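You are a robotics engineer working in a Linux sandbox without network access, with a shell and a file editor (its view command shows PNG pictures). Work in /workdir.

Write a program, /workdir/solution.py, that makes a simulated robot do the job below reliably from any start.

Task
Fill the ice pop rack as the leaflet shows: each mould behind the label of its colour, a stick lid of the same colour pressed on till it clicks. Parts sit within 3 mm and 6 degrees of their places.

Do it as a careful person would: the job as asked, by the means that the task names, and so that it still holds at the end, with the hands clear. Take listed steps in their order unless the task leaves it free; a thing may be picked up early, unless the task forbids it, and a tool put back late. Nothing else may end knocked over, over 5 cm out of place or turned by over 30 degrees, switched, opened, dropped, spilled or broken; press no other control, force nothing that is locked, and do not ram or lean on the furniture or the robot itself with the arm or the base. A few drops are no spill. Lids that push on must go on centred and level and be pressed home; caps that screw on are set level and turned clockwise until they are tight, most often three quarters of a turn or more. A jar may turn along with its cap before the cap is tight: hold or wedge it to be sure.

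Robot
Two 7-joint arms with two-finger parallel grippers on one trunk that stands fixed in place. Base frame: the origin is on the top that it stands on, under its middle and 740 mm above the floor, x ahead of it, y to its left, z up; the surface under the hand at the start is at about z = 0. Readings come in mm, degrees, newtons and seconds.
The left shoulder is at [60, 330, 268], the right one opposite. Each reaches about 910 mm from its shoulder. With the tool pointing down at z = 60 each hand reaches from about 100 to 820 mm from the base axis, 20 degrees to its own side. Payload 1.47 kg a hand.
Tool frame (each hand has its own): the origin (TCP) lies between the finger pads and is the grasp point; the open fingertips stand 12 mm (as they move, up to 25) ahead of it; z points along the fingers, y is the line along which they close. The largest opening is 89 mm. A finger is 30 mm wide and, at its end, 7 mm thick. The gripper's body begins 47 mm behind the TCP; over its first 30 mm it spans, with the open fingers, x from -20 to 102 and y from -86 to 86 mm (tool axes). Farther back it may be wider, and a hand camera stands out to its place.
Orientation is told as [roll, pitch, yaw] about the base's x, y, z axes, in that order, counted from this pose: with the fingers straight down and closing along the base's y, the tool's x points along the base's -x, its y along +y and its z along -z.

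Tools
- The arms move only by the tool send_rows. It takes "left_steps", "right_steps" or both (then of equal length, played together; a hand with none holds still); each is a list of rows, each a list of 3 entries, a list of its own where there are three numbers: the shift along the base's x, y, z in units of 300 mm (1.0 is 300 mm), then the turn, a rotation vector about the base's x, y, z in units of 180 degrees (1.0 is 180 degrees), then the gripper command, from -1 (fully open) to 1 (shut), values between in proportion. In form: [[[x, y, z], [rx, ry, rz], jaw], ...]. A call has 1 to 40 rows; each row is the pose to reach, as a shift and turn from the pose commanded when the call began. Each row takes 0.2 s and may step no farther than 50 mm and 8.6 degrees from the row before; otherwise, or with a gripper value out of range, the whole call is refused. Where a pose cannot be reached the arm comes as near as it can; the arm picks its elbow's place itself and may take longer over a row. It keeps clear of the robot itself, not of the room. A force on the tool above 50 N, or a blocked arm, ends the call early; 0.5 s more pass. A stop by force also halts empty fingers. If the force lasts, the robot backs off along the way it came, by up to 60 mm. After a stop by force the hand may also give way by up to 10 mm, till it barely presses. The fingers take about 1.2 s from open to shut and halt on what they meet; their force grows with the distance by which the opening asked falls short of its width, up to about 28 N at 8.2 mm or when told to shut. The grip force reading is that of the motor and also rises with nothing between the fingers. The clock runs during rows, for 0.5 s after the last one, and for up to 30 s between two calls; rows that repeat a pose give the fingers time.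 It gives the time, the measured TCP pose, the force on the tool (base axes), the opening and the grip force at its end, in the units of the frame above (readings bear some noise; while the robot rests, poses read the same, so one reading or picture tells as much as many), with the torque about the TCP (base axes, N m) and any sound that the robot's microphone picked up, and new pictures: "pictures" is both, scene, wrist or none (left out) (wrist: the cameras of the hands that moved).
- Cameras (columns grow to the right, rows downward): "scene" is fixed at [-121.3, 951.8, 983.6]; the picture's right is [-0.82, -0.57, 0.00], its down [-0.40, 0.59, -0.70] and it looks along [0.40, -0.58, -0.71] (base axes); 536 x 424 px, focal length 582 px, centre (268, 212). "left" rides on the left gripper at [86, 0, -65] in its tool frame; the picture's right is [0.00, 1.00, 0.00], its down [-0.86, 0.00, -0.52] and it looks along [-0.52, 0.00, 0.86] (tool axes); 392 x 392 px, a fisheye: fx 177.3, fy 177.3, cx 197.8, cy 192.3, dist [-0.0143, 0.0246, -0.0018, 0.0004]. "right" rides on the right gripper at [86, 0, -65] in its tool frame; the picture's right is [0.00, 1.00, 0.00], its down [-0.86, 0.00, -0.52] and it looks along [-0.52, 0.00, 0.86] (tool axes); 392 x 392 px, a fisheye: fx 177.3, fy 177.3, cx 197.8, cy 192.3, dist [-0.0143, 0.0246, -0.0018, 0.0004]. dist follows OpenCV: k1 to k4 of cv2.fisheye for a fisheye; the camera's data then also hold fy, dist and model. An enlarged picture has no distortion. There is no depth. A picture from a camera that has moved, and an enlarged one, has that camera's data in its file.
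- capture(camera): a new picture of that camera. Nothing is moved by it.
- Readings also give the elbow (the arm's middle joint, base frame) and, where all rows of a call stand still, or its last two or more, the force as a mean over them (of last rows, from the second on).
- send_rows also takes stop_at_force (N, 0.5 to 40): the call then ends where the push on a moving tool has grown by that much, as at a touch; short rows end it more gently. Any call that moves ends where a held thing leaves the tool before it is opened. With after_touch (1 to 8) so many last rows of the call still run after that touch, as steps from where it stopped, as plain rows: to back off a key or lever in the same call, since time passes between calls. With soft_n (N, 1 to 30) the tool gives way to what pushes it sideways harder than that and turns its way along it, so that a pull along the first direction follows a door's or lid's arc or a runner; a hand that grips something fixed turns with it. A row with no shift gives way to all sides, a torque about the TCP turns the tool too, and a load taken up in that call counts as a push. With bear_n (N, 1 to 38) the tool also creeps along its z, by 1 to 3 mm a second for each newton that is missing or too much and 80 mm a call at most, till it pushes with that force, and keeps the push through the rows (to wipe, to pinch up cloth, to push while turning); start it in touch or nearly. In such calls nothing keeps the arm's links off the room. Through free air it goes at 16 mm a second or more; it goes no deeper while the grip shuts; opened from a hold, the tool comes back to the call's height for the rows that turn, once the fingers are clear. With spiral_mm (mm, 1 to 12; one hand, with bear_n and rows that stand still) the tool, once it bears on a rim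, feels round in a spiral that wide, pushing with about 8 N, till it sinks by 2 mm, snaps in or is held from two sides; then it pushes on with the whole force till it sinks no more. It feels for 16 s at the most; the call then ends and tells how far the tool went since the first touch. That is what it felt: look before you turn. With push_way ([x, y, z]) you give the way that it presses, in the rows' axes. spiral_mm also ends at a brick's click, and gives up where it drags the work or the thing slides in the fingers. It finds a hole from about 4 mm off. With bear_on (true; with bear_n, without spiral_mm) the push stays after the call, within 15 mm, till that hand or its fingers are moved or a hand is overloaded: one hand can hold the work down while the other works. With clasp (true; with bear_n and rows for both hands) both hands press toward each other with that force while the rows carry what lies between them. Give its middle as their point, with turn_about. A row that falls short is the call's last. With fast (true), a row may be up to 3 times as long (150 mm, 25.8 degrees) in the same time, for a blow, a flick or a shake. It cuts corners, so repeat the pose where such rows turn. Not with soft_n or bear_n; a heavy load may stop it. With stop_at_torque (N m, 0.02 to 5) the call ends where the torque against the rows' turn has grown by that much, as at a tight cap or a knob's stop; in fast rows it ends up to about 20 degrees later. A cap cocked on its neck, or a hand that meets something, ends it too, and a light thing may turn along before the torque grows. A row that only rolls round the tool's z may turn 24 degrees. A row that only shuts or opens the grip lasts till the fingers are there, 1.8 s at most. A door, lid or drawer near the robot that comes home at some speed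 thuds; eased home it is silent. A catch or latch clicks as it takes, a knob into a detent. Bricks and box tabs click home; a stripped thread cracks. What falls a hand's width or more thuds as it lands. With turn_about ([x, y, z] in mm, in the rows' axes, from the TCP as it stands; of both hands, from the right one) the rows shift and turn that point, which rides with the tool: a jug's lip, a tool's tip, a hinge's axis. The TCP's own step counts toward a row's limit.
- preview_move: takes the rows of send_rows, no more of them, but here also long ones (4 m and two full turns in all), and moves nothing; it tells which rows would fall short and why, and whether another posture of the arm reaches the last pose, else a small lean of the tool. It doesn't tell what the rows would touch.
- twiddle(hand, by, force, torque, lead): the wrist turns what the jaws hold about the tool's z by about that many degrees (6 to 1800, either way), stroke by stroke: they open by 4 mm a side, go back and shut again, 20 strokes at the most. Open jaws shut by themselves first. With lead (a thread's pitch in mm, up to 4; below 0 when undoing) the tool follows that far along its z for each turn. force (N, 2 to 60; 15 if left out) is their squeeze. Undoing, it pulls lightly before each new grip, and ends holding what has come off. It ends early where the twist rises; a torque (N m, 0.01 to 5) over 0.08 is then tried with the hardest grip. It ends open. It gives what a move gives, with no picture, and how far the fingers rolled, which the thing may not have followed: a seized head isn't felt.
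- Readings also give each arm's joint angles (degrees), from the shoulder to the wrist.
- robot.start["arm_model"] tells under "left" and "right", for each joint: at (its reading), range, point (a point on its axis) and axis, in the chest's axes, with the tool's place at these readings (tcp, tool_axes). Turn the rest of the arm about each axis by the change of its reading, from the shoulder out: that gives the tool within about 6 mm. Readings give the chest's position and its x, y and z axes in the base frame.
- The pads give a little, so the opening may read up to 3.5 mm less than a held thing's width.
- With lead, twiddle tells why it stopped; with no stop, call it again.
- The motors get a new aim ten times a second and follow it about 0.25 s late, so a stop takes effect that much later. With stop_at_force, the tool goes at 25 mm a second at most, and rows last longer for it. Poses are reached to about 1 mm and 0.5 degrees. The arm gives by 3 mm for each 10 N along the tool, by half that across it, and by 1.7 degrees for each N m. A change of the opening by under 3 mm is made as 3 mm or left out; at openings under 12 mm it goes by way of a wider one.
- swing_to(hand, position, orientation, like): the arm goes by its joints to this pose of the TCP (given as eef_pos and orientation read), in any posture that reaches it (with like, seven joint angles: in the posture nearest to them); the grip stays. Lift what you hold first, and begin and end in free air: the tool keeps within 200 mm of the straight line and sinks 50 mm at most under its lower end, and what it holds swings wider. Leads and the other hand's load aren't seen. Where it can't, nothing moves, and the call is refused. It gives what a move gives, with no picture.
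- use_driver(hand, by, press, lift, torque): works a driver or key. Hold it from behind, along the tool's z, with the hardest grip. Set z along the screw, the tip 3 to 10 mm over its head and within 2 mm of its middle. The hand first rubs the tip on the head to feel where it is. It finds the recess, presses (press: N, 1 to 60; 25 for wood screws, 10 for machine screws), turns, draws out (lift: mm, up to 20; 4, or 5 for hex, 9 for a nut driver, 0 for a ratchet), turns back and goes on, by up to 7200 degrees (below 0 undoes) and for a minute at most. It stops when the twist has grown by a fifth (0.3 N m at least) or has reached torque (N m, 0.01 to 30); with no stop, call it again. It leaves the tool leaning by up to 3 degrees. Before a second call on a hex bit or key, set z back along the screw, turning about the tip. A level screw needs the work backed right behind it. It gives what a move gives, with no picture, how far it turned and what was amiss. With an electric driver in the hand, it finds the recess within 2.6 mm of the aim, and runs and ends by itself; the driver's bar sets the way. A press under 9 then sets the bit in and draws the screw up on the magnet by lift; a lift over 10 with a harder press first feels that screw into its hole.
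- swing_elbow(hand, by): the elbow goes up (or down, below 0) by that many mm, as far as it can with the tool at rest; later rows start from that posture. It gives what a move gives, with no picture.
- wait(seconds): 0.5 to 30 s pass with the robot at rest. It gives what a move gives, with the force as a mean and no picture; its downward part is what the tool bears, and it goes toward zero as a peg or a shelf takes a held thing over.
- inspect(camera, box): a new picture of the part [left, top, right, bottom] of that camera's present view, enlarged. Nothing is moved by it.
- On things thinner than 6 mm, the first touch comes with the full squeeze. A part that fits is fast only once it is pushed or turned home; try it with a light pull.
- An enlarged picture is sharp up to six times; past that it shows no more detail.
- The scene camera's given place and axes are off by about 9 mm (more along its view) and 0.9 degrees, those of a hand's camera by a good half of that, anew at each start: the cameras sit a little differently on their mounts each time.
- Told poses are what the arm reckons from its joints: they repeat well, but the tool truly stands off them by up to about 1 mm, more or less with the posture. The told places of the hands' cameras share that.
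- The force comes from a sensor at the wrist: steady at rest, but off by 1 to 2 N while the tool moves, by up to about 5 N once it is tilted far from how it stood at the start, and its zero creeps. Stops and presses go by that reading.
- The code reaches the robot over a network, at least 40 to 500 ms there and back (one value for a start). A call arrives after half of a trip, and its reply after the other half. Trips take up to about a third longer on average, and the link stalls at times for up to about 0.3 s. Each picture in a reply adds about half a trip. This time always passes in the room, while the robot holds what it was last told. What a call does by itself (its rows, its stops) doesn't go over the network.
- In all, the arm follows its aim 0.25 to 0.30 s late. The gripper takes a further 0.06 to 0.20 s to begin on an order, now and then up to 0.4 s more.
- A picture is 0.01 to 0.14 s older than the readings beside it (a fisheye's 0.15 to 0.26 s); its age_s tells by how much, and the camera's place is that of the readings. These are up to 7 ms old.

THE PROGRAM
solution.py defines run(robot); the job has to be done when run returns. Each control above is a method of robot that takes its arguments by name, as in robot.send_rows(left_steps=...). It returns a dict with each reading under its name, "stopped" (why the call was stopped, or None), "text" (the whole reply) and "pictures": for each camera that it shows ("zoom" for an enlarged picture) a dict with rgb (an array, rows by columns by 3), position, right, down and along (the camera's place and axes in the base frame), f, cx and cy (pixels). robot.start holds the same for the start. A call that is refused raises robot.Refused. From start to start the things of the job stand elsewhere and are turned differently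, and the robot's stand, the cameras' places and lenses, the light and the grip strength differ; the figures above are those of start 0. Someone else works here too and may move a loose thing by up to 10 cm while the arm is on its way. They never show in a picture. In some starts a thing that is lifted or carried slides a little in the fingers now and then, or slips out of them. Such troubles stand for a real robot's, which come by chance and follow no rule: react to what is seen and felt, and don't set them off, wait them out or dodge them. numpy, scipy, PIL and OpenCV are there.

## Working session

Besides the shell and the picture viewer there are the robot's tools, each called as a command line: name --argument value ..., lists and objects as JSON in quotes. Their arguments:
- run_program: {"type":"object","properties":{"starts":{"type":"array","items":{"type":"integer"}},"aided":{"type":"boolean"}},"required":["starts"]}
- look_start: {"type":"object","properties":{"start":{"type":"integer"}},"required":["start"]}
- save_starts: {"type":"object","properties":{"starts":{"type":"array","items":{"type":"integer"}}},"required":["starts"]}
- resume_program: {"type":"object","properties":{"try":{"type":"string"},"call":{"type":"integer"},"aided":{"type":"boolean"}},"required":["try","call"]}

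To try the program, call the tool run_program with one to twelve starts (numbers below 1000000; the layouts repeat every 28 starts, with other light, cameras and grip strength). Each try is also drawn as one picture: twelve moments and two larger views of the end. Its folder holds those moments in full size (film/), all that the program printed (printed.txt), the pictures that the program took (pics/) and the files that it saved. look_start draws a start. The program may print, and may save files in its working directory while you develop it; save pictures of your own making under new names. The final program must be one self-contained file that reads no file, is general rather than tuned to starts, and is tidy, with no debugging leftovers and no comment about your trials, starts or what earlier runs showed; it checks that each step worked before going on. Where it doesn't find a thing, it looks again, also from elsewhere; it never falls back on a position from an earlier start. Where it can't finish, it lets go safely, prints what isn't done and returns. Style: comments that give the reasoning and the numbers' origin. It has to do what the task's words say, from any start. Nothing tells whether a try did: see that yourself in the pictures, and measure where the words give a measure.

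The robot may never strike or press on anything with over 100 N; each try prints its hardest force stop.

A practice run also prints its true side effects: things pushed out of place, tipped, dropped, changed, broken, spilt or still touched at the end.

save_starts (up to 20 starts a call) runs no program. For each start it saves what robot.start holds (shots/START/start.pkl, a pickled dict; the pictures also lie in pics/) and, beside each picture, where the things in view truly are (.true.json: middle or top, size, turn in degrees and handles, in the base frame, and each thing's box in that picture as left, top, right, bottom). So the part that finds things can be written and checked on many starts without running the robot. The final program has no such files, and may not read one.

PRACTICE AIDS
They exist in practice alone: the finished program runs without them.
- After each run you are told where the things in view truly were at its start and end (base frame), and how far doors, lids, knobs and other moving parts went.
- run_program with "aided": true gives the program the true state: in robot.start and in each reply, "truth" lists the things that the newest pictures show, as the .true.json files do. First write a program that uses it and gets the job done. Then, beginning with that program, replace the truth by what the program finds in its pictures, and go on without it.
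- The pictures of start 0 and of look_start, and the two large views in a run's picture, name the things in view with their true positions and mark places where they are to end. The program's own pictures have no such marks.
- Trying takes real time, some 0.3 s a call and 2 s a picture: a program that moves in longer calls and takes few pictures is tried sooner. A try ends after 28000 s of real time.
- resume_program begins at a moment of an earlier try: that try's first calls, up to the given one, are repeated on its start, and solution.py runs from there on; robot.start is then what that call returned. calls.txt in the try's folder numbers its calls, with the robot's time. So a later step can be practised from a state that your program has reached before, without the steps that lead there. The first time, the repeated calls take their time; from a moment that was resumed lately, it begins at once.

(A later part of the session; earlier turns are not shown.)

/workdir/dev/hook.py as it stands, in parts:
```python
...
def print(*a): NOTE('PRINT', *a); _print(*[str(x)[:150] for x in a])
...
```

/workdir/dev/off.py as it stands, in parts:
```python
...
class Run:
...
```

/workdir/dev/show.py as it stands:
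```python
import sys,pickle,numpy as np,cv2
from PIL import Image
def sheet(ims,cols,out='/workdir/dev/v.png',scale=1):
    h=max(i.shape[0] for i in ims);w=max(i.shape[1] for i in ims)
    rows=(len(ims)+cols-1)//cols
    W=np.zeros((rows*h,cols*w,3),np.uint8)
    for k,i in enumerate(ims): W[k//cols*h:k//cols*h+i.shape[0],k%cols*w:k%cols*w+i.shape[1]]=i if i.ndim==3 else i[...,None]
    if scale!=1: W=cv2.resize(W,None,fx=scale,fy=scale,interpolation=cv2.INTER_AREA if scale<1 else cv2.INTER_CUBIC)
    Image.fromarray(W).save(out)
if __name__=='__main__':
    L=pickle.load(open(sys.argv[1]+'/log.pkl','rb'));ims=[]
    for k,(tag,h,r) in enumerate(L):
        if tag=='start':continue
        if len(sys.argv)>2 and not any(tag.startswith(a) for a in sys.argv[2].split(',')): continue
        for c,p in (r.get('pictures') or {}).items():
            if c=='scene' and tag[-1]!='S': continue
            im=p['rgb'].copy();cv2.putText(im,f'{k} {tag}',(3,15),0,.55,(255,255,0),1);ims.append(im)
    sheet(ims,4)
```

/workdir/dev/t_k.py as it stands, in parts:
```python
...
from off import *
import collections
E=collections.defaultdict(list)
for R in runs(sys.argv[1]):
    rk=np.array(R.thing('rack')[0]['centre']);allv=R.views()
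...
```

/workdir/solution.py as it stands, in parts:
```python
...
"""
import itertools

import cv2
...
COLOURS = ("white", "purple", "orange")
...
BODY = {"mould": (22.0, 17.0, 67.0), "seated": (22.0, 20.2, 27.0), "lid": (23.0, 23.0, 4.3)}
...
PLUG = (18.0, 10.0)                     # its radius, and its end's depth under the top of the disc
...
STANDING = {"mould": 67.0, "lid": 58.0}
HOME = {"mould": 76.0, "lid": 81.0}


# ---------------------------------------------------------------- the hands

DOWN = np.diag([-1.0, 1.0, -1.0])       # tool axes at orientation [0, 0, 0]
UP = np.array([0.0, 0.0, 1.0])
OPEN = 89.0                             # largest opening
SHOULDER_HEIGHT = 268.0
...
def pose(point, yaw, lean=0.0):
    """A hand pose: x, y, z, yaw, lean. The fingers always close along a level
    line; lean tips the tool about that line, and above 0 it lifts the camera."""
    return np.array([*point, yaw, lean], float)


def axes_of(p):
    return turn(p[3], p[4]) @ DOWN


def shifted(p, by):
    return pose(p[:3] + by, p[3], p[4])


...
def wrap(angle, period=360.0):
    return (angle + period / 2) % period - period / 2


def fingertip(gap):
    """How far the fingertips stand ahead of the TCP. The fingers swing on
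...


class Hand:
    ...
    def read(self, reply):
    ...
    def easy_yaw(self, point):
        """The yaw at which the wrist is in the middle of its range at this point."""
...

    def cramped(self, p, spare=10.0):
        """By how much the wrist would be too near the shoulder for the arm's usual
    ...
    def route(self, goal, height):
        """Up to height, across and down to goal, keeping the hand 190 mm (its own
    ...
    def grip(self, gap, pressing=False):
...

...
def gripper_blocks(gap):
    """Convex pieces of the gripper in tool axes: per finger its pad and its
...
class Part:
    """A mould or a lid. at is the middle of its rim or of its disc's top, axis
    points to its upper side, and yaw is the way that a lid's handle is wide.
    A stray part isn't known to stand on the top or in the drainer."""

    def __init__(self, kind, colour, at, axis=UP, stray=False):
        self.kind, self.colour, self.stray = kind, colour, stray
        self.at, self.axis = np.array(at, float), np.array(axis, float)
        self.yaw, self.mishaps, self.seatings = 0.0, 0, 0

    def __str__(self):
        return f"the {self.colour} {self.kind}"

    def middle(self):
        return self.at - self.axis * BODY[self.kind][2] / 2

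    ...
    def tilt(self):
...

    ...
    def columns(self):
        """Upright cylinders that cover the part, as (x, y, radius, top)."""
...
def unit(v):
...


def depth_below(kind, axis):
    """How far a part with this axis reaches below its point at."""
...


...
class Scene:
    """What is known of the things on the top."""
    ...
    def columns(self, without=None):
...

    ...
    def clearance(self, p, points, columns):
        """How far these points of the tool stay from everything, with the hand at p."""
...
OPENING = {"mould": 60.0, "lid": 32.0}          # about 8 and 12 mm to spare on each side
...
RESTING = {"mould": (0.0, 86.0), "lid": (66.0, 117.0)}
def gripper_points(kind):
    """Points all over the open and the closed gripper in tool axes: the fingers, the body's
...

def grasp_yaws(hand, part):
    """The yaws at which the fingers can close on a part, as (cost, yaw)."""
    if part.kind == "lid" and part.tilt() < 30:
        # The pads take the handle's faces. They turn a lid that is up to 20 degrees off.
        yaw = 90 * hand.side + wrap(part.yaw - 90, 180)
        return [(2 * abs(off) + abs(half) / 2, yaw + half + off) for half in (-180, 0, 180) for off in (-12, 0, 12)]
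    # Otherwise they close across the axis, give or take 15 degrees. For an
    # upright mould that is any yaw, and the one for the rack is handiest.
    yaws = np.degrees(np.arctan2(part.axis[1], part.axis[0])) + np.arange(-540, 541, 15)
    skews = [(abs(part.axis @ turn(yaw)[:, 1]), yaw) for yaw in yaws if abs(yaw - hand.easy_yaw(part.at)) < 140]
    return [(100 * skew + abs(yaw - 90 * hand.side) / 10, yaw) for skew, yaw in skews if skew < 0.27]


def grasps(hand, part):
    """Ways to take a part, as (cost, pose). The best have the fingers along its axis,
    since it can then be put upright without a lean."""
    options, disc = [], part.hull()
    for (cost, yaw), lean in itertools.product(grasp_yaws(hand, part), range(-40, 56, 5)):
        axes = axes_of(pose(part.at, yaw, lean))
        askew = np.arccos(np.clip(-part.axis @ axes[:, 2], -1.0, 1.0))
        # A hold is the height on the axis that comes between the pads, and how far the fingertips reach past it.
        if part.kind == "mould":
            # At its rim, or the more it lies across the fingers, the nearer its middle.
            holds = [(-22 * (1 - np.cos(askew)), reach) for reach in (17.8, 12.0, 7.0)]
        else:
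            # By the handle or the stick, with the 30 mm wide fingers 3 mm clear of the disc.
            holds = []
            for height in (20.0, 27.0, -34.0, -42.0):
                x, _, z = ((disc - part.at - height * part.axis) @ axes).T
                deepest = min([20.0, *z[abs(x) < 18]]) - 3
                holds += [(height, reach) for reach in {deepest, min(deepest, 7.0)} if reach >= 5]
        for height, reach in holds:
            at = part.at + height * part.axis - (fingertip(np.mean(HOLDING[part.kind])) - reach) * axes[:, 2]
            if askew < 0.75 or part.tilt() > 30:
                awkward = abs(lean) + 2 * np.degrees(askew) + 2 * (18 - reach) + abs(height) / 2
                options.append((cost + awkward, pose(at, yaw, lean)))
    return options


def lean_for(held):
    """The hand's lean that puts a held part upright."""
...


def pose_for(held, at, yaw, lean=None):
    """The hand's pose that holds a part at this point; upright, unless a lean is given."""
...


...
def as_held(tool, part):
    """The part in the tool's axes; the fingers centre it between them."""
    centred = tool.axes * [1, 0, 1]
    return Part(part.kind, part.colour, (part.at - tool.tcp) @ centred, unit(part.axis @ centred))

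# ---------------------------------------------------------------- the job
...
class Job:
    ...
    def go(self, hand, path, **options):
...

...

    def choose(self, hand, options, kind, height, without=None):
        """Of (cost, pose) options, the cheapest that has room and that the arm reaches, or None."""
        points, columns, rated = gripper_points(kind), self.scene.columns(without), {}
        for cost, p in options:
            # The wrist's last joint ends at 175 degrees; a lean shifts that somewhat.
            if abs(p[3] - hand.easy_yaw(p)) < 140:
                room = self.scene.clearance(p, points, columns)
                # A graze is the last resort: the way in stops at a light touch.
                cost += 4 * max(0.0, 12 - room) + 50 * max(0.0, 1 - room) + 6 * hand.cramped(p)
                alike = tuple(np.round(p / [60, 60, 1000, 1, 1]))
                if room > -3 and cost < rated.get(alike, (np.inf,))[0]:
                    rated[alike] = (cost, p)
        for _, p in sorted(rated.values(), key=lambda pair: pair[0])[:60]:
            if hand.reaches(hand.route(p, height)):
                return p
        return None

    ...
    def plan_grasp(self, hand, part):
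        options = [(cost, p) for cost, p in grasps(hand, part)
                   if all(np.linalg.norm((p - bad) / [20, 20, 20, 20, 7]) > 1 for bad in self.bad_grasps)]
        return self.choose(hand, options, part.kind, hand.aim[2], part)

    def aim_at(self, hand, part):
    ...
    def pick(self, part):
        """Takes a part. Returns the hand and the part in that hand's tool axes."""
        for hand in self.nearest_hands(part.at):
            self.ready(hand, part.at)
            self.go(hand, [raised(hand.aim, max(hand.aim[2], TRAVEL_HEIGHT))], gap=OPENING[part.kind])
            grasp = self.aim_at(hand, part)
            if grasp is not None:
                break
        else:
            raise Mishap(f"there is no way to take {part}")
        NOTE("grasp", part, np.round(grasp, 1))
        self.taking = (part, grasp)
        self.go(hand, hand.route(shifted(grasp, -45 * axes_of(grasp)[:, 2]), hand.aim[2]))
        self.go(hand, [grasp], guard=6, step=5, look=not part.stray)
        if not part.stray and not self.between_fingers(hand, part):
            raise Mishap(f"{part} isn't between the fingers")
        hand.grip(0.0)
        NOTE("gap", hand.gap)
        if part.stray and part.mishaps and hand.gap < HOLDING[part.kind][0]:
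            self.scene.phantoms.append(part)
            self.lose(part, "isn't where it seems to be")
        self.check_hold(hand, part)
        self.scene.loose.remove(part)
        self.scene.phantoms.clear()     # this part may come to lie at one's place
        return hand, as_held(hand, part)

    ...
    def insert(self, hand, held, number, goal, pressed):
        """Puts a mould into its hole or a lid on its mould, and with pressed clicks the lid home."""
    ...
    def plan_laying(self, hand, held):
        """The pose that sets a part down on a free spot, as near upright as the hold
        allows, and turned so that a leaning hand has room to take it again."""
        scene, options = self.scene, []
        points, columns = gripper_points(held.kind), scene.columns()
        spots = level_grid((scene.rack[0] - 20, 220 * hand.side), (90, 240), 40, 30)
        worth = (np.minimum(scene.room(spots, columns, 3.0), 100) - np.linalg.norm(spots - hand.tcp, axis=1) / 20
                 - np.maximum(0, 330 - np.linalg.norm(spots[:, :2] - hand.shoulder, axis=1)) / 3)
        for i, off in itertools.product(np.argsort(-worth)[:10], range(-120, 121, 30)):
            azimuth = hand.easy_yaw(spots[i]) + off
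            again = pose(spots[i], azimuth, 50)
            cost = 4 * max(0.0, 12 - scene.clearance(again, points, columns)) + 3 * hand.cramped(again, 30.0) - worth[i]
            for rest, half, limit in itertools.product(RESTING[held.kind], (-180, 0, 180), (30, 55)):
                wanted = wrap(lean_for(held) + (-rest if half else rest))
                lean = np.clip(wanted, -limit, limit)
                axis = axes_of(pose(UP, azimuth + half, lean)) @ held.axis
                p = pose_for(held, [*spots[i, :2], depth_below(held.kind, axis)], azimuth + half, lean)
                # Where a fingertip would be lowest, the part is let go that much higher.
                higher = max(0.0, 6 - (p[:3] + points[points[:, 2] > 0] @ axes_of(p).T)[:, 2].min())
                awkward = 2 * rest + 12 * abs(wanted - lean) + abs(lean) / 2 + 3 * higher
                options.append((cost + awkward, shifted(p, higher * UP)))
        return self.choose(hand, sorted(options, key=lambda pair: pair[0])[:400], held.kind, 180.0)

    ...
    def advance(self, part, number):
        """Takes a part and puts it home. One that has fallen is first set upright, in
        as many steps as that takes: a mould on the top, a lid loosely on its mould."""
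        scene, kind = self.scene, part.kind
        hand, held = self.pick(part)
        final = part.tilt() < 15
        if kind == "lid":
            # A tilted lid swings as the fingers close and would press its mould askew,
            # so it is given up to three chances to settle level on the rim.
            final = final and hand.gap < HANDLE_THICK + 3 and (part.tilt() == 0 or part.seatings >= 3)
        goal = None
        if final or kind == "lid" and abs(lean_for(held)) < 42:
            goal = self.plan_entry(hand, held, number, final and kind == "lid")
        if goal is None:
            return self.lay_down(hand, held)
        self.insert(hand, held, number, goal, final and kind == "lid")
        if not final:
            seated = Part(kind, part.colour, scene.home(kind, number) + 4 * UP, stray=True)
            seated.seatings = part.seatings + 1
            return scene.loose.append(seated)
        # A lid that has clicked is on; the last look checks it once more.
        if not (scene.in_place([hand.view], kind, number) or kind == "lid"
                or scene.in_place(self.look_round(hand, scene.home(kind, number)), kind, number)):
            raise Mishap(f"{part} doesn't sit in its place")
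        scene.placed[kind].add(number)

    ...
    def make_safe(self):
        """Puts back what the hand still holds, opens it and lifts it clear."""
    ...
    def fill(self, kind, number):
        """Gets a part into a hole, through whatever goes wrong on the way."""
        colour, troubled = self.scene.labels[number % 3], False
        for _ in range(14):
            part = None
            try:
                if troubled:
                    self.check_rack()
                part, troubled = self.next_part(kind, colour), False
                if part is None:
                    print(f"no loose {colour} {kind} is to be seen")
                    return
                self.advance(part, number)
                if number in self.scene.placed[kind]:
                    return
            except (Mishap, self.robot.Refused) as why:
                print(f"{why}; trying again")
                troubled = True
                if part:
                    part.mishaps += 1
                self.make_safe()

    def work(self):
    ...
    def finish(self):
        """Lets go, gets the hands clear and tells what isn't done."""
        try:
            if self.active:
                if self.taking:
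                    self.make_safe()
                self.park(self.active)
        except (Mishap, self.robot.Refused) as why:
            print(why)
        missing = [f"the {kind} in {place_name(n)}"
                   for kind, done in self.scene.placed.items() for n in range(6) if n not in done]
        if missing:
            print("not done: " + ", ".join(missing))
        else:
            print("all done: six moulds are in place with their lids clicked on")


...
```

View /workdir/runs/026_start84/film.png

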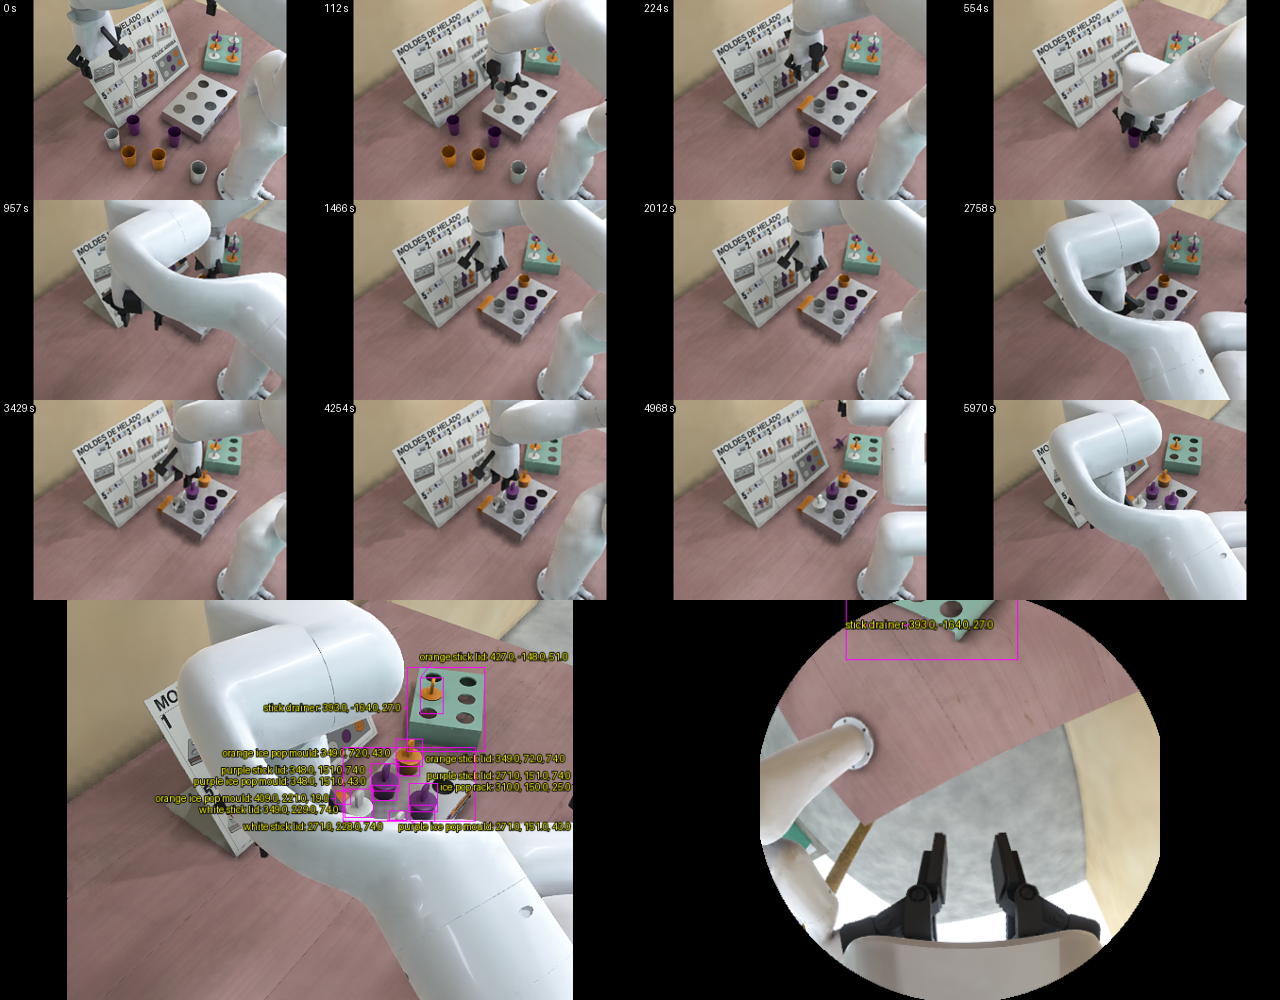

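View /workdir/runs/026_start86/film.png

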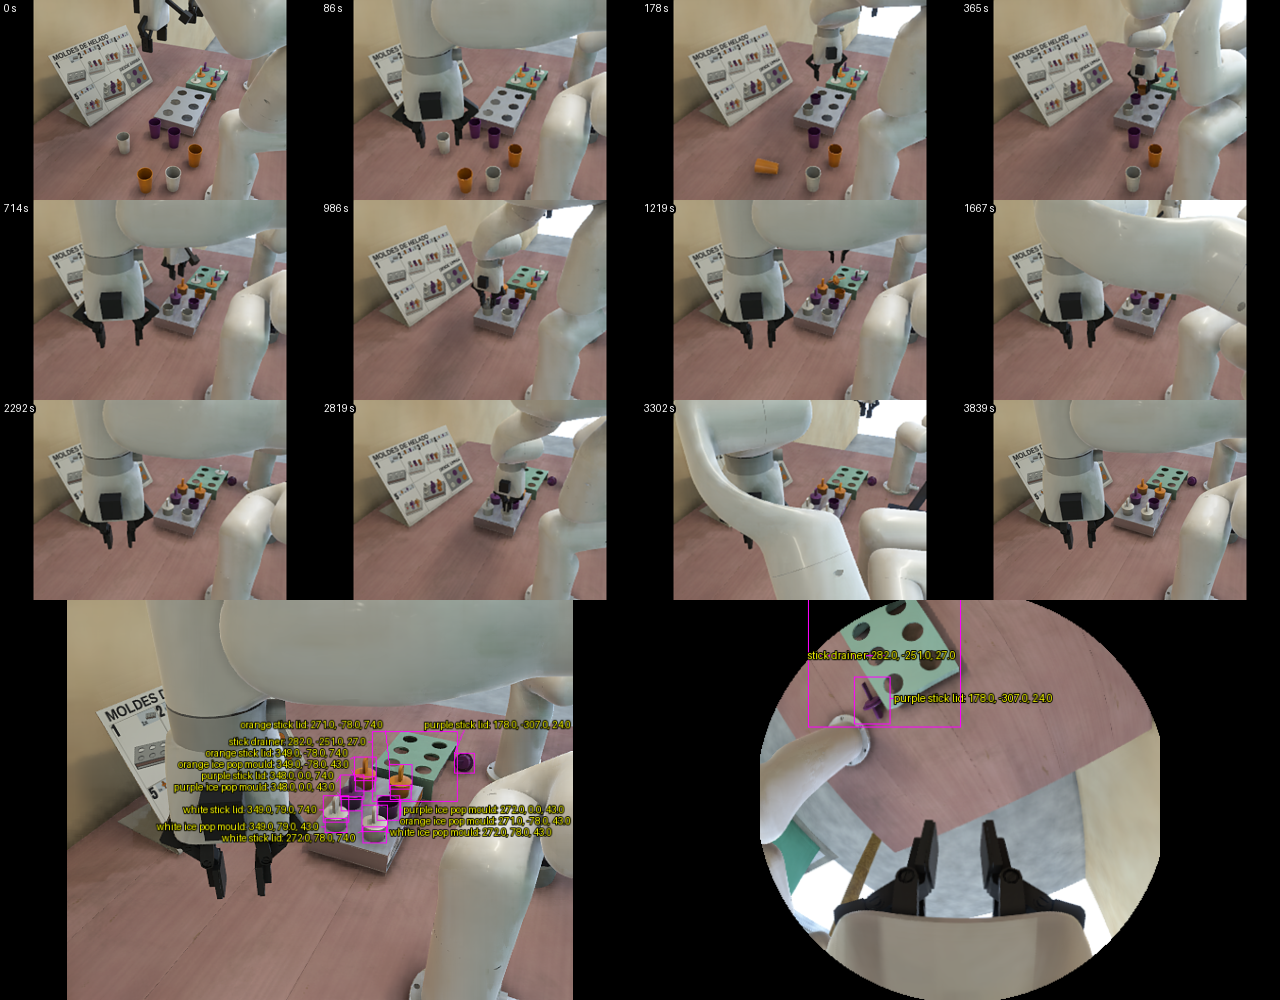

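View /workdir/runs/026_start88/film.png

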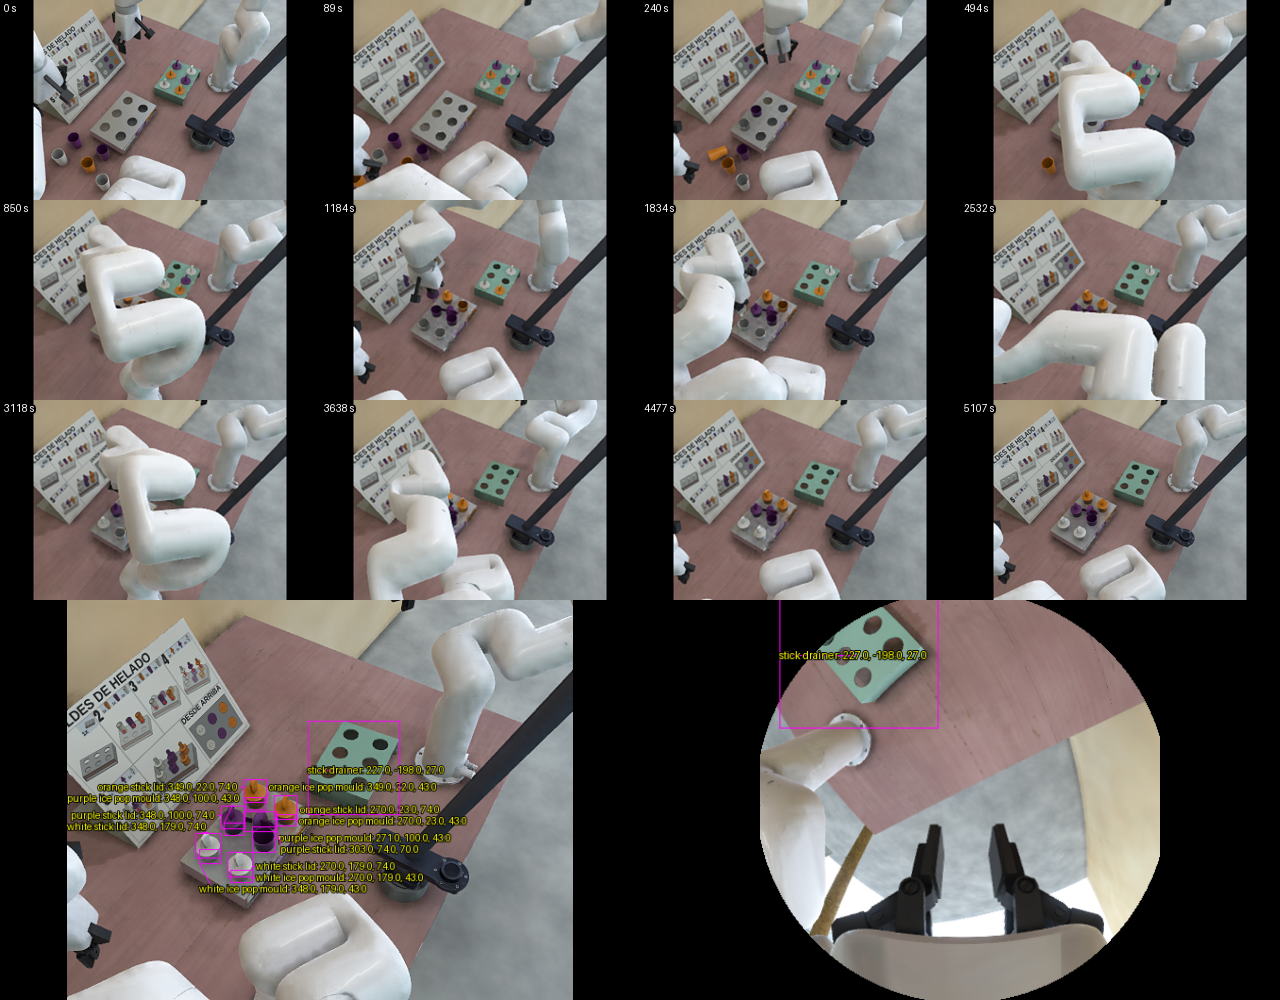

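```bash
cd /workdir && cp -r src /tmp/src_1240 && grep -n "OPENING\|HOLDING\|gripper_points\|self.choose\|as_held" src/*.py; cat dev/off.py | head -60
```

```text
src/48_scene.py:145:OPENING = {"mould": 60.0, "lid": 32.0}          # about 8 and 12 mm to spare on each side
src/48_scene.py:147:HOLDING = {"mould": (33.0, 46.0), "lid": (0.8, 20.0)}
src/48_scene.py:153:def gripper_points(kind):
src/48_scene.py:156:    blocks = gripper_blocks(OPENING[kind])[:-1] + gripper_blocks(np.mean(HOLDING[kind]))[:-1] + [
src/48_scene.py:195:            at = part.at + height * part.axis - (fingertip(np.mean(HOLDING[part.kind])) - reach) * axes[:, 2]
src/48_scene.py:230:        in_hand = as_held(view, part)
src/48_scene.py:234:def as_held(tool, part):
src/50_job.py:86:        points, columns, rated = gripper_points(kind), self.scene.columns(without), {}
src/50_job.py:209:        return self.choose(hand, options, part.kind, hand.aim[2], part)
src/50_job.py:249:        if not HOLDING[part.kind][0] < hand.gap < HOLDING[part.kind][1]:
src/50_job.py:256:            self.go(hand, [raised(hand.aim, max(hand.aim[2], TRAVEL_HEIGHT))], gap=OPENING[part.kind])
src/50_job.py:270:        if part.stray and part.mishaps and hand.gap < HOLDING[part.kind][0]:
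src/50_job.py:276:        return hand, as_held(hand, part)
src/50_job.py:295:        hand.grip(OPENING[held.kind])
src/50_job.py:309:        return self.choose(hand, options, held.kind, 180.0)
src/50_job.py:366:        points, columns = gripper_points(held.kind), scene.columns()
src/50_job.py:383:        return self.choose(hand, sorted(options, key=lambda pair: pair[0])[:400], held.kind, 180.0)
src/50_job.py:432:            if part not in self.scene.loose and hand.gap < HOLDING[part.kind][0]:
src/50_job.py:442:            hand.grip(max(OPENING[part.kind], hand.gap + 10 * (hand.asked_gap == 0)))
import glob,pickle,sys,os,types,numpy as np,cv2,time,warnings
warnings.filterwarnings('ignore')
sys.path.insert(0,'/workdir/dev')
from show import sheet
NOTE=lambda *a:print(*a)
exec(compile(''.join(open(f).read() for f in sorted(glob.glob('/workdir/src/*.py'))),'SRC','exec'))
np.set_printoptions(suppress=True,linewidth=200)
class Run:
    def __init__(s,d):
        s.d=d;s.log=pickle.load(open(f'/workdir/runs/{d}/log.pkl','rb'))
        rob=types.SimpleNamespace(start=s.log[0][2]);s.hands={h:Hand(rob,h) for h in('left','right')}
        s.truth0=rob.start.get('truth',[])
        f=f'/workdir/runs/{d}/mount.pkl'
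        if os.path.exists(f):
            for h,m in pickle.load(open(f,'rb')).items():
                if len(m)==2: s.hands[h].mount,s.hands[h].white=m
    def views(s,tag=None,hand=None):
        out=[];last=s.log[0][2]
        for i,(n,k,r,st) in enumerate(s.log):
            if 'left_eef_pos' in r: last=r
            if i==0 or (tag and not any(st[-1].startswith(t) or t in st[:-1] for t in tag.split(','))): continue
            for h,p in (r.get('pictures') or {}).items():
                if h not in s.hands or (hand and h!=hand): continue
                H=s.hands[h];H.read(last);v=View(p,H);v.rgb=p['rgb'];v.i=i;v.truth=r.get('truth',[]);v.tag=st[-1];v.st=st;v.shot=p;out.append(v)
        return out
    def view(s,i): return [v for v in s.views() if v.i==i][0]
    def thing(s,name): return [t for t in s.truth0 if name in t['name']]
def runs(pat): return [Run(os.path.basename(d)) for d in sorted(glob.glob('/workdir/runs/'+pat)) if os.path.exists(d+'/log.pkl')]
def draw(v,pts,col=(255,0,0),im=None,k=2):
    im=cv2.resize(v.rgb,None,fx=k,fy=k,interpolation=cv2.INTER_CUBIC) if im is None else im
    for u in v.project(pts.reshape(-1,3)): cv2.circle(im,(int(round((u[0]+.5)*k-.5)),int(round((u[1]+.5)*k-.5))),1 if k>2 else 0,col,-1)
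    return im
def true_parts(truth,kind):
    """upright reference points"""
    out=[]
    for t in truth:
        w=t['name'].split()
        if w[0] in COLOURS and kind in t['name']:
            out.append((w[0],np.array(t['centre'])+[0,0,33 if kind=='mould' else 7.8],t))
    return out
```

```bash
cd /workdir && python3 - <<'E'
import glob
def sub(a,b):
    n=0
    for f in glob.glob('src/*.py'):
        s=open(f).read()
        if a in s:
            n+=s.count(a); open(f,'w').write(s.replace(a,b))
    assert n==1,(a,n)
sub('import itertools\n','import collections\nimport itertools\n')
sub('''    A stray part isn't known to stand on the top or in the drainer."""
''','''    A stray part isn't known to stand on the top or in the drainer, and one that
    is taken endwise has the fingers closing along its axis."""
''')
sub('''        self.yaw, self.mishaps, self.seatings = 0.0, 0, 0
''','''        self.yaw, self.endwise = 0.0, False
        self.mishaps, self.seatings = 0, 0
''')
sub('''    def middle(self):
''','''    def grip(self):
        return END_GRIPS[self.kind] if self.endwise else GRIPS[self.kind]

    def middle(self):
''')
sub('''HOME = {"mould": 76.0, "lid": 81.0}
''','''HOME = {"mould": 76.0, "lid": 81.0}

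# The fingers' opening on the way to a part, with 8 to 12 mm to spare on each side, and the least
# and most that it reads on the part: on a lid, from the stick's thickness to the handle's width.
Grip = collections.namedtuple("Grip", "opening least most")
GRIPS = {"mould": Grip(60.0, 33.0, 46.0), "lid": Grip(32.0, 0.8, 20.0)}
END_GRIPS = {"mould": Grip(85.0, 60.0, 72.0), "lid": GRIPS["lid"]}
''')
sub('''OPENING = {"mould": 60.0, "lid": 32.0}          # about 8 and 12 mm to spare on each side
# What the opening reads on a mould's body, and on anything from a lid's stick to its handle's width.
HOLDING = {"mould": (33.0, 46.0), "lid": (0.8, 20.0)}
''','')
sub('def gripper_points(kind):','def gripper_points(grip):')
sub('gripper_blocks(OPENING[kind])[:-1] + gripper_blocks(np.mean(HOLDING[kind]))[:-1] + [',
    'gripper_blocks(grip.opening)[:-1] + gripper_blocks((grip.least + grip.most) / 2)[:-1] + [')
sub('''def grasp_yaws(hand, part):''','''def closing_on(tips, grip, yaw, lean):
    """The hand's pose that has the closed fingers' tips at this point."""
    p = pose(tips, yaw, lean)
    return shifted(p, -fingertip((grip.least + grip.most) / 2) * axes_of(p)[:, 2])


def grasp_yaws(hand, part):''')
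sub('''            at = part.at + height * part.axis - (fingertip(np.mean(HOLDING[part.kind])) - reach) * axes[:, 2]
''','''            tips = part.at + height * part.axis + reach * axes[:, 2]
''')
sub('''                options.append((cost + awkward, pose(at, yaw, lean)))
    return options
''','''                options.append((cost + awkward, closing_on(tips, part.grip(), yaw, lean)))
    return options


def end_grasps(hand, part):
    """Ways to take a lying part endwise, as (cost, pose): a mould by its two ends, a lid by
    the edge of its disc. That needs no room beside it, and so gets it out of a tight spot."""
    options, across = [], np.degrees(np.arctan2(part.axis[1], part.axis[0])) + 90
    for yaw, lean in itertools.product(across + np.arange(-540, 541, 180), range(-40, 56, 5)):
        along = axes_of(pose(part.at, yaw, lean))[:, 2]
        if part.kind == "mould":
            holds = [(6 - reach, part.middle() + reach * along) for reach in (6.0, -4.0)]
        else:
            # 12 mm from the axis the tips clear the handle, and still bear on the plug's end.
            inward = unit(along - (along @ part.axis) * part.axis)
            holds = [(0.0, part.at - PLUG[1] / 2 * part.axis - 12.0 * inward)]
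        for shallow, tips in holds:
            cost = abs(lean) + 2 * shallow + abs(yaw - hand.easy_yaw(part.at)) / 10
            options.append((cost, closing_on(tips, part.grip(), yaw, lean)))
    return options


def layings(held, azimuth):
    """Ways to hold a part so that it can rest on the top, upright or with its axis
    tipped toward azimuth, as (cost, yaw, lean)."""
    if held.endwise:
        return [(0.0, azimuth - 90 * held.axis[1] + full, 0.0) for full in (-360, 0, 360)]
    options = []
    for rest, half, limit in itertools.product(RESTING[held.kind], (-180, 0, 180), (30, 55)):
        wanted = wrap(lean_for(held) + (-rest if half else rest))
        lean = np.clip(wanted, -limit, limit)
        options.append((2 * rest + 12 * abs(wanted - lean) + abs(lean) / 2, azimuth + half, lean))
    return options
''')
sub('''    centred = tool.axes * [1, 0, 1]
    return Part(part.kind, part.colour, (part.at - tool.tcp) @ centred, unit(part.axis @ centred))
''','''    axis = unit(part.axis @ tool.axes * ([0, 1, 0] if part.endwise else [1, 0, 1]))
    at = (part.at - tool.tcp) @ tool.axes
    at[1] = axis[1] * BODY[part.kind][2] / 2
    held = Part(part.kind, part.colour, at, axis)
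    held.endwise = part.endwise
    return held
''')
sub('def choose(self, hand, options, kind, height, without=None):','def choose(self, hand, options, grip, height, without=None):')
sub('gripper_points(kind), self.scene.columns(without)','gripper_points(grip), self.scene.columns(without)')
sub('''        options = [(cost, p) for cost, p in grasps(hand, part)
                   if all(np.linalg.norm((p - bad) / [20, 20, 20, 20, 7]) > 1 for bad in self.bad_grasps)]
        return self.choose(hand, options, part.kind, hand.aim[2], part)
''','''        """The pose to take a part at, or None. One that lies where it is hard to get at is taken endwise."""
        ways = [False, True] if abs(part.tilt() - 90) < 35 else [False]
        for endwise in sorted(ways, reverse=part.mishaps % 4 >= 2):
            part.endwise = endwise
            options = [(cost, p) for cost, p in (end_grasps if endwise else grasps)(hand, part)
                       if all(np.linalg.norm((p - bad) / [20, 20, 20, 20, 7]) > 1 for bad in self.bad_grasps)]
            grasp = self.choose(hand, options, part.grip(), hand.aim[2], part)
            if grasp is not None:
                return grasp
        return None
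''')
sub('if not HOLDING[part.kind][0] < hand.gap < HOLDING[part.kind][1]:','if not part.grip().least < hand.gap < part.grip().most:')
sub('TRAVEL_HEIGHT))], gap=OPENING[part.kind])','TRAVEL_HEIGHT))], gap=GRIPS[part.kind].opening)')
sub('''        self.go(hand, hand.route(shifted(grasp, -45 * axes_of(grasp)[:, 2]), hand.aim[2]))
''','''        self.go(hand, hand.route(shifted(grasp, -45 * axes_of(grasp)[:, 2]), hand.aim[2]), gap=part.grip().opening)
''')
sub('part.mishaps and hand.gap < HOLDING[part.kind][0]:','part.mishaps and hand.gap < part.grip().least:')
sub('hand.grip(OPENING[held.kind])','hand.grip(held.grip().opening)')
sub('return self.choose(hand, options, held.kind, 180.0)','return self.choose(hand, options, held.grip(), 180.0)')
sub('points, columns = gripper_points(held.kind), scene.columns()','points, columns = gripper_points(held.grip()), scene.columns()')
sub('''            for rest, half, limit in itertools.product(RESTING[held.kind], (-180, 0, 180), (30, 55)):
                wanted = wrap(lean_for(held) + (-rest if half else rest))
                lean = np.clip(wanted, -limit, limit)
                axis = axes_of(pose(UP, azimuth + half, lean)) @ held.axis
                p = pose_for(held, [*spots[i, :2], depth_below(held.kind, axis)], azimuth + half, lean)
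''','''            for awkward, yaw, lean in layings(held, azimuth):
                axis = axes_of(pose(UP, yaw, lean)) @ held.axis
                p = pose_for(held, [*spots[i, :2], depth_below(held.kind, axis)], yaw, lean)
''')
sub('''                awkward = 2 * rest + 12 * abs(wanted - lean) + abs(lean) / 2 + 3 * higher
                options.append((cost + awkward, shifted(p, higher * UP)))
''','''                options.append((cost + awkward + 3 * higher, shifted(p, higher * UP)))
''')
sub('[:400], held.kind, 180.0)','[:400], held.grip(), 180.0)')
sub('if part not in self.scene.loose and hand.gap < HOLDING[part.kind][0]:','if part not in self.scene.loose and hand.gap < part.grip().least:')
sub('hand.grip(max(OPENING[part.kind], hand.gap + 10 * (hand.asked_gap == 0)))','hand.grip(max(part.grip().opening, hand.gap + 10 * (hand.asked_gap == 0)))')
sub('''if final or kind == "lid" and abs(lean_for(held)) < 42:''','''if final or kind == "lid" and not held.endwise and abs(lean_for(held)) < 42:''')
sub('''        colour, troubled = self.scene.labels[number % 3], False
''','''        colour, troubled, failures = self.scene.labels[number % 3], False, 0
''')
sub('''                print(f"{why}; trying again")
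                troubled = True
                if part:
                    part.mishaps += 1
                self.make_safe()
''','''                print(why)
                troubled, failures = True, failures + 1
                if part:
                    part.mishaps += 1
                self.make_safe()
                if failures == 7:
                    return
''')
E
cat src/*.py | grep -v '^ *NOTE(' | awk 'length>120{print length": "$0}'; grep -n "OPENING\|HOLDING" src/*.py dev/hook.py dev/drop.py; (cat src/*.py dev/hook.py dev/drop.py; echo; echo 'NM, NL = 1, 3') > solution.py; python3 -m py_compile solution.py
cat > /tmp/q.py <<'E'
import sys; sys.path.insert(0,'/workdir/dev')
from off import *
R=Run('026_start84')
for st,rack,placed,lids,kind,at,axis,hand in [
  (84,(310,150,0),{0,1,2,3,4},set(),'mould',None,None,'left'),(86,(310,0,0),set(range(6)),{0,1,2,5},'lid',None,None,'right'),(88,(310,100,0),set(range(6)),{0,1,2,5},'lid',None,None,'right')]:
    import re
    L=[l for l in open(f'/workdir/runs/026_start{st}/notes.txt') if 'measured the '+('orange mould' if st==84 else 'purple lid') in l]
    for l in L[-12::4]:
        v=[np.array(x.split(),float) for x in re.findall(r'\[([^\]]*)\]',l)]
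        sc=Scene(list(R.hands.values())); sc.rack=np.array(rack,float); sc.labels=list(COLOURS); sc.placed={'mould':placed,'lid':lids}
        if st==86: sc.drainer=[((282,-251,-3),np.array([73.5,101]),54)]
        p=Part(kind,'purple',v[0],unit(v[1]),True); p.endwise=True; H=R.hands[hand]
        o=[]
        for c,g in end_grasps(H,p):
            if abs(g[3]-H.easy_yaw(g))<140:
                room=sc.clearance(g,gripper_points(p.grip()),sc.columns())
                o.append((round(c+4*max(0,12-room)+50*max(0,1-room)+6*H.cramped(g)),round(room,1),round(H.cramped(g)),np.round(g).tolist()))
        print(st,v,round(p.tilt()),sorted(o)[:2])
E
cd dev; OMP_NUM_THREADS=1 timeout 300 python3 /tmp/q.py
```

```text
84 [array([407.1, 187.8,  20.1]), array([-0.03, -1.  ,  0.06])] 87 [(153, np.float64(-0.9), 0, [407.0, 221.0, 32.0, 178.0, 5.0]), (172, np.float64(-0.9), 0, [406.0, 221.0, 41.0, 178.0, 5.0])]
84 [array([407.5, 187.6,  20.5]), array([-0.03, -1.  ,  0.06])] 87 [(131, np.float64(-0.5), 0, [407.0, 221.0, 32.0, 178.0, 5.0]), (150, np.float64(-0.5), 0, [406.0, 221.0, 42.0, 178.0, 5.0])]
84 [array([407.2, 187.6,  20.2]), array([-0.03, -1.  ,  0.06])] 87 [(148, np.float64(-0.8), 0, [407.0, 221.0, 32.0, 178.0, 5.0]), (166, np.float64(-0.8), 0, [406.0, 221.0, 42.0, 178.0, 5.0])]
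86 [array([ 175.3, -314.2,   18. ]), array([-0.3 , -0.74, -0.6 ])] 127 [(292, np.float64(-2.2), 9, [187.0, -322.0, 53.0, -202.0, -20.0]), (303, np.float64(0.1), 32, [184.0, -321.0, 54.0, -202.0, -15.0])]
86 [array([ 177. , -314. ,   22.1]), array([-0.28, -0.86, -0.43])] 115 [(299, np.float64(-2.9), 4, [189.0, -318.0, 58.0, -198.0, -20.0]), (314, np.float64(-0.7), 27, [186.0, -317.0, 59.0, -198.0, -15.0])]
86 [array([ 176.8, -312.8,   21.9]), array([-0.3 , -0.83, -0.48])] 119 [(321, np.float64(-3.1), 5, [189.0, -318.0, 57.0, -200.0, -20.0]), (334, np.float64(-1.0), 28, [186.0, -317.0, 58.0, -200.0, -15.0])]
88 [array([296.1,  73.4,  70.4]), array([-0.93, -0.09,  0.35])] 69 [(52, np.float64(1.0), 0, [305.0, 71.0, 105.0, -84.0, 5.0]), (55, np.float64(1.5), 0, [306.0, 68.0, 104.0, -84.0, 10.0])]
88 [array([296.2,  73.5,  71.7]), array([-0.96, -0.07,  0.28])] 74 [(45, np.float64(6.7), 0, [305.0, 61.0, 104.0, -86.0, 20.0]), (47, np.float64(1.1), 0, [304.0, 74.0, 107.0, -86.0, 0.0])]
88 [array([295.8,  72.8,  71.4]), array([-0.94, -0.06,  0.34])] 70 [(47, np.float64(1.2), 0, [305.0, 73.0, 106.0, -86.0, 0.0]), (50, np.float64(1.6), 0, [305.0, 70.0, 106.0, -86.0, 5.0])]
```

run_program --starts '[84,86,88]' --aided true

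```text
start 84: the program ran to its end; ended at 2456 s after 911 calls; force stops 0; side effects: none; picture: runs/027_start84/film.png
truly, at the start (base frame, mm): white ice pop mould middle [446.0, 453.0, 34.0], turned -86.0 degrees; white ice pop mould middle [170.0, 384.0, 34.0], turned -80.0 degrees; purple ice pop mould middle [296.0, 327.0, 34.0], turned -2.0 degrees; purple ice pop mould middle [431.0, 372.0, 34.0], turned -82.0 degrees; orange ice pop mould middle [286.0, 421.0, 34.0], turned -53.0 degrees; orange ice pop mould middle [361.0, 467.0, 34.0], turned -97.0 degrees; white stick lid middle [388.0, -238.0, 51.0], turned -65.0 degrees; white stick lid middle [400.0, -89.0, 51.0], turned -65.0 degrees; purple stick lid middle [456.0, -206.0, 51.0], turned -65.0 degrees; purple stick lid middle [360.0, -180.0, 51.0], turned -65.0 degrees; orange stick lid middle [332.0, -121.0, 51.0], turned -65.0 degrees; orange stick lid middle [428.0, -147.0, 51.0], turned -65.0 degrees; stick drainer middle [394.0, -164.0, 27.0], turned -65.0 degrees; leaflet middle [575.0, 186.0, 133.0], turned -91.0 degrees; ice pop rack middle [310.0, 150.0, 25.0], turned -90.0 degrees
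truly, at the end (base frame, mm): white ice pop mould middle [348.0, 228.0, 43.0], turned -87.0 degrees; white ice pop mould middle [270.0, 228.0, 43.0], turned -72.0 degrees; purple ice pop mould middle [270.0, 151.0, 43.0], turned 4.0 degrees; purple ice pop mould middle [350.0, 149.0, 43.0], turned -155.0 degrees; orange ice pop mould middle [271.0, 73.0, 43.0], turned -53.0 degrees; orange ice pop mould middle [348.0, 72.0, 43.0], turned -99.0 degrees; white stick lid middle [348.0, 228.0, 74.0], turned -90.0 degrees; white stick lid middle [270.0, 228.0, 74.0], turned 89.0 degrees; purple stick lid middle [270.0, 151.0, 74.0], turned -90.0 degrees; purple stick lid middle [350.0, 149.0, 74.0], turned 93.0 degrees; orange stick lid middle [348.0, 72.0, 74.0], turned -90.0 degrees; orange stick lid middle [271.0, 73.0, 74.0], turned -90.0 degrees; stick drainer middle [393.0, -164.0, 27.0], turned -65.0 degrees; ice pop rack middle [310.0, 150.0, 25.0], turned -90.0 degrees
the left hand stopped: INJECTED the held thing left the tool
the left hand stopped: stopped in row 7 (left hand): the force on the tool changed by as much as was asked; the commanded pose now lies on the row's l
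the white mould isn't between the fingers
the right hand stopped: INJECTED the held thing left the tool
the right hand stopped: INJECTED the held thing left the tool
the right hand stopped: fell short
the right hand stopped: INJECTED the held thing left the tool
all done: six moulds are in place with their lids clicked on

start 86: the program ran to its end; ended at 2212 s after 862 calls; force stops 0; side effects: none; picture: runs/027_start86/film.png
truly, at the start (base frame, mm): white ice pop mould middle [424.0, 280.0, 34.0], turned -107.0 degrees; white ice pop mould middle [217.0, 347.0, 34.0], turned -6.0 degrees; purple ice pop mould middle [279.0, 186.0, 34.0], turned -86.0 degrees; purple ice pop mould middle [361.0, 170.0, 34.0], turned -112.0 degrees; orange ice pop mould middle [189.0, 236.0, 34.0], turned -54.0 degrees; orange ice pop mould middle [288.0, 384.0, 34.0], turned -120.0 degrees; white stick lid middle [243.0, -313.0, 51.0], turned -93.0 degrees; white stick lid middle [323.0, -187.0, 51.0], turned -93.0 degrees; purple stick lid middle [318.0, -317.0, 51.0], turned -93.0 degrees; purple stick lid middle [246.0, -249.0, 51.0], turned -93.0 degrees; orange stick lid middle [249.0, -184.0, 51.0], turned -93.0 degrees; orange stick lid middle [321.0, -252.0, 51.0], turned -93.0 degrees; stick drainer middle [283.0, -250.0, 27.0], turned -93.0 degrees; ice pop rack middle [310.0, 0.0, 25.0], turned -90.0 degrees; leaflet middle [673.0, 8.0, 133.0], turned -100.0 degrees
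truly, at the end (base frame, mm): white ice pop mould middle [271.0, 79.0, 43.0], turned -73.0 degrees; purple ice pop mould middle [271.0, 1.0, 43.0], turned 180.0 degrees; purple ice pop mould middle [348.0, 0.0, 43.0], turned -108.0 degrees; orange ice pop mould middle [271.0, -77.0, 43.0], turned -77.0 degrees; orange ice pop mould middle [348.0, -78.0, 43.0], turned -113.0 degrees; white stick lid middle [271.0, 79.0, 74.0], turned 90.0 degrees; white stick lid middle [349.0, 78.0, 74.0], turned -91.0 degrees; purple stick lid middle [348.0, 0.0, 74.0], turned -90.0 degrees; purple stick lid middle [271.0, 1.0, 74.0], turned -91.0 degrees; orange stick lid middle [271.0, -77.0, 74.0], turned -90.0 degrees; orange stick lid middle [348.0, -78.0, 74.0], turned -89.0 degrees; stick drainer middle [281.0, -251.0, 27.0], turned -92.0 degrees
the left hand stopped: INJECTED the held thing left the tool
the right hand stopped: INJECTED the held thing left the tool
the right hand stopped: INJECTED the held thing left the tool
the right hand stopped: INJECTED the held thing left the tool
all done: six moulds are in place with their lids clicked on

start 88: the program ran to its end; ended at 4289 s after 1173 calls; force stops 0; side effects: none; picture: runs/027_start88/film.png
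truly, at the start (base frame, mm): white ice pop mould middle [412.0, 366.0, 34.0], turned -86.0 degrees; white ice pop mould middle [215.0, 355.0, 34.0], turned -3.0 degrees; purple ice pop mould middle [287.0, 265.0, 34.0], turned -81.0 degrees; purple ice pop mould middle [412.0, 285.0, 34.0], turned -52.0 degrees; orange ice pop mould middle [301.0, 334.0, 34.0], turned -87.0 degrees; orange ice pop mould middle [415.0, 470.0, 34.0], turned -123.0 degrees; white stick lid middle [194.0, -271.0, 51.0], turned -86.0 degrees; white stick lid middle [258.0, -135.0, 51.0], turned -86.0 degrees; purple stick lid middle [268.0, -265.0, 51.0], turned -86.0 degrees; purple stick lid middle [189.0, -206.0, 51.0], turned -86.0 degrees; orange stick lid middle [184.0, -141.0, 51.0], turned -86.0 degrees; orange stick lid middle [263.0, -200.0, 51.0], turned -86.0 degrees; leaflet middle [612.0, 23.0, 133.0], turned -88.0 degrees; stick drainer middle [226.0, -203.0, 27.0], turned -86.0 degrees; ice pop rack middle [310.0, 100.0, 25.0], turned -90.0 degrees
truly, at the end (base frame, mm): white ice pop mould middle [349.0, 179.0, 43.0], turned -88.0 degrees; white ice pop mould middle [271.0, 178.0, 43.0], turned -54.0 degrees; purple ice pop mould middle [271.0, 101.0, 43.0], turned -84.0 degrees; purple ice pop mould middle [349.0, 100.0, 43.0], turned -53.0 degrees; orange ice pop mould middle [270.0, 22.0, 43.0], turned -80.0 degrees; orange ice pop mould middle [349.0, 22.0, 43.0], turned -117.0 degrees; white stick lid middle [349.0, 179.0, 74.0], turned -90.0 degrees; white stick lid middle [307.0, -143.0, 24.0], turned 174.0 degrees; purple stick lid middle [349.0, 100.0, 74.0], turned -90.0 degrees; purple stick lid middle [271.0, 101.0, 74.0], turned 90.0 degrees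; orange stick lid middle [270.0, 22.0, 74.0], turned -89.0 degrees; orange stick lid middle [349.0, 22.0, 74.0], turned -90.0 degrees; stick drainer middle [224.0, -206.0, 27.0], turned -85.0 degrees
the left hand stopped: INJECTED the held thing left the tool
the right hand stopped: INJECTED the held thing left the tool
the right hand stopped: fell short
the right hand stopped: INJECTED the held thing left the tool
the right hand stopped: INJECTED the held thing left the tool
no loose white lid is to be seen
no loose white lid is to be seen
not done: the lid in the front row's left hole
```

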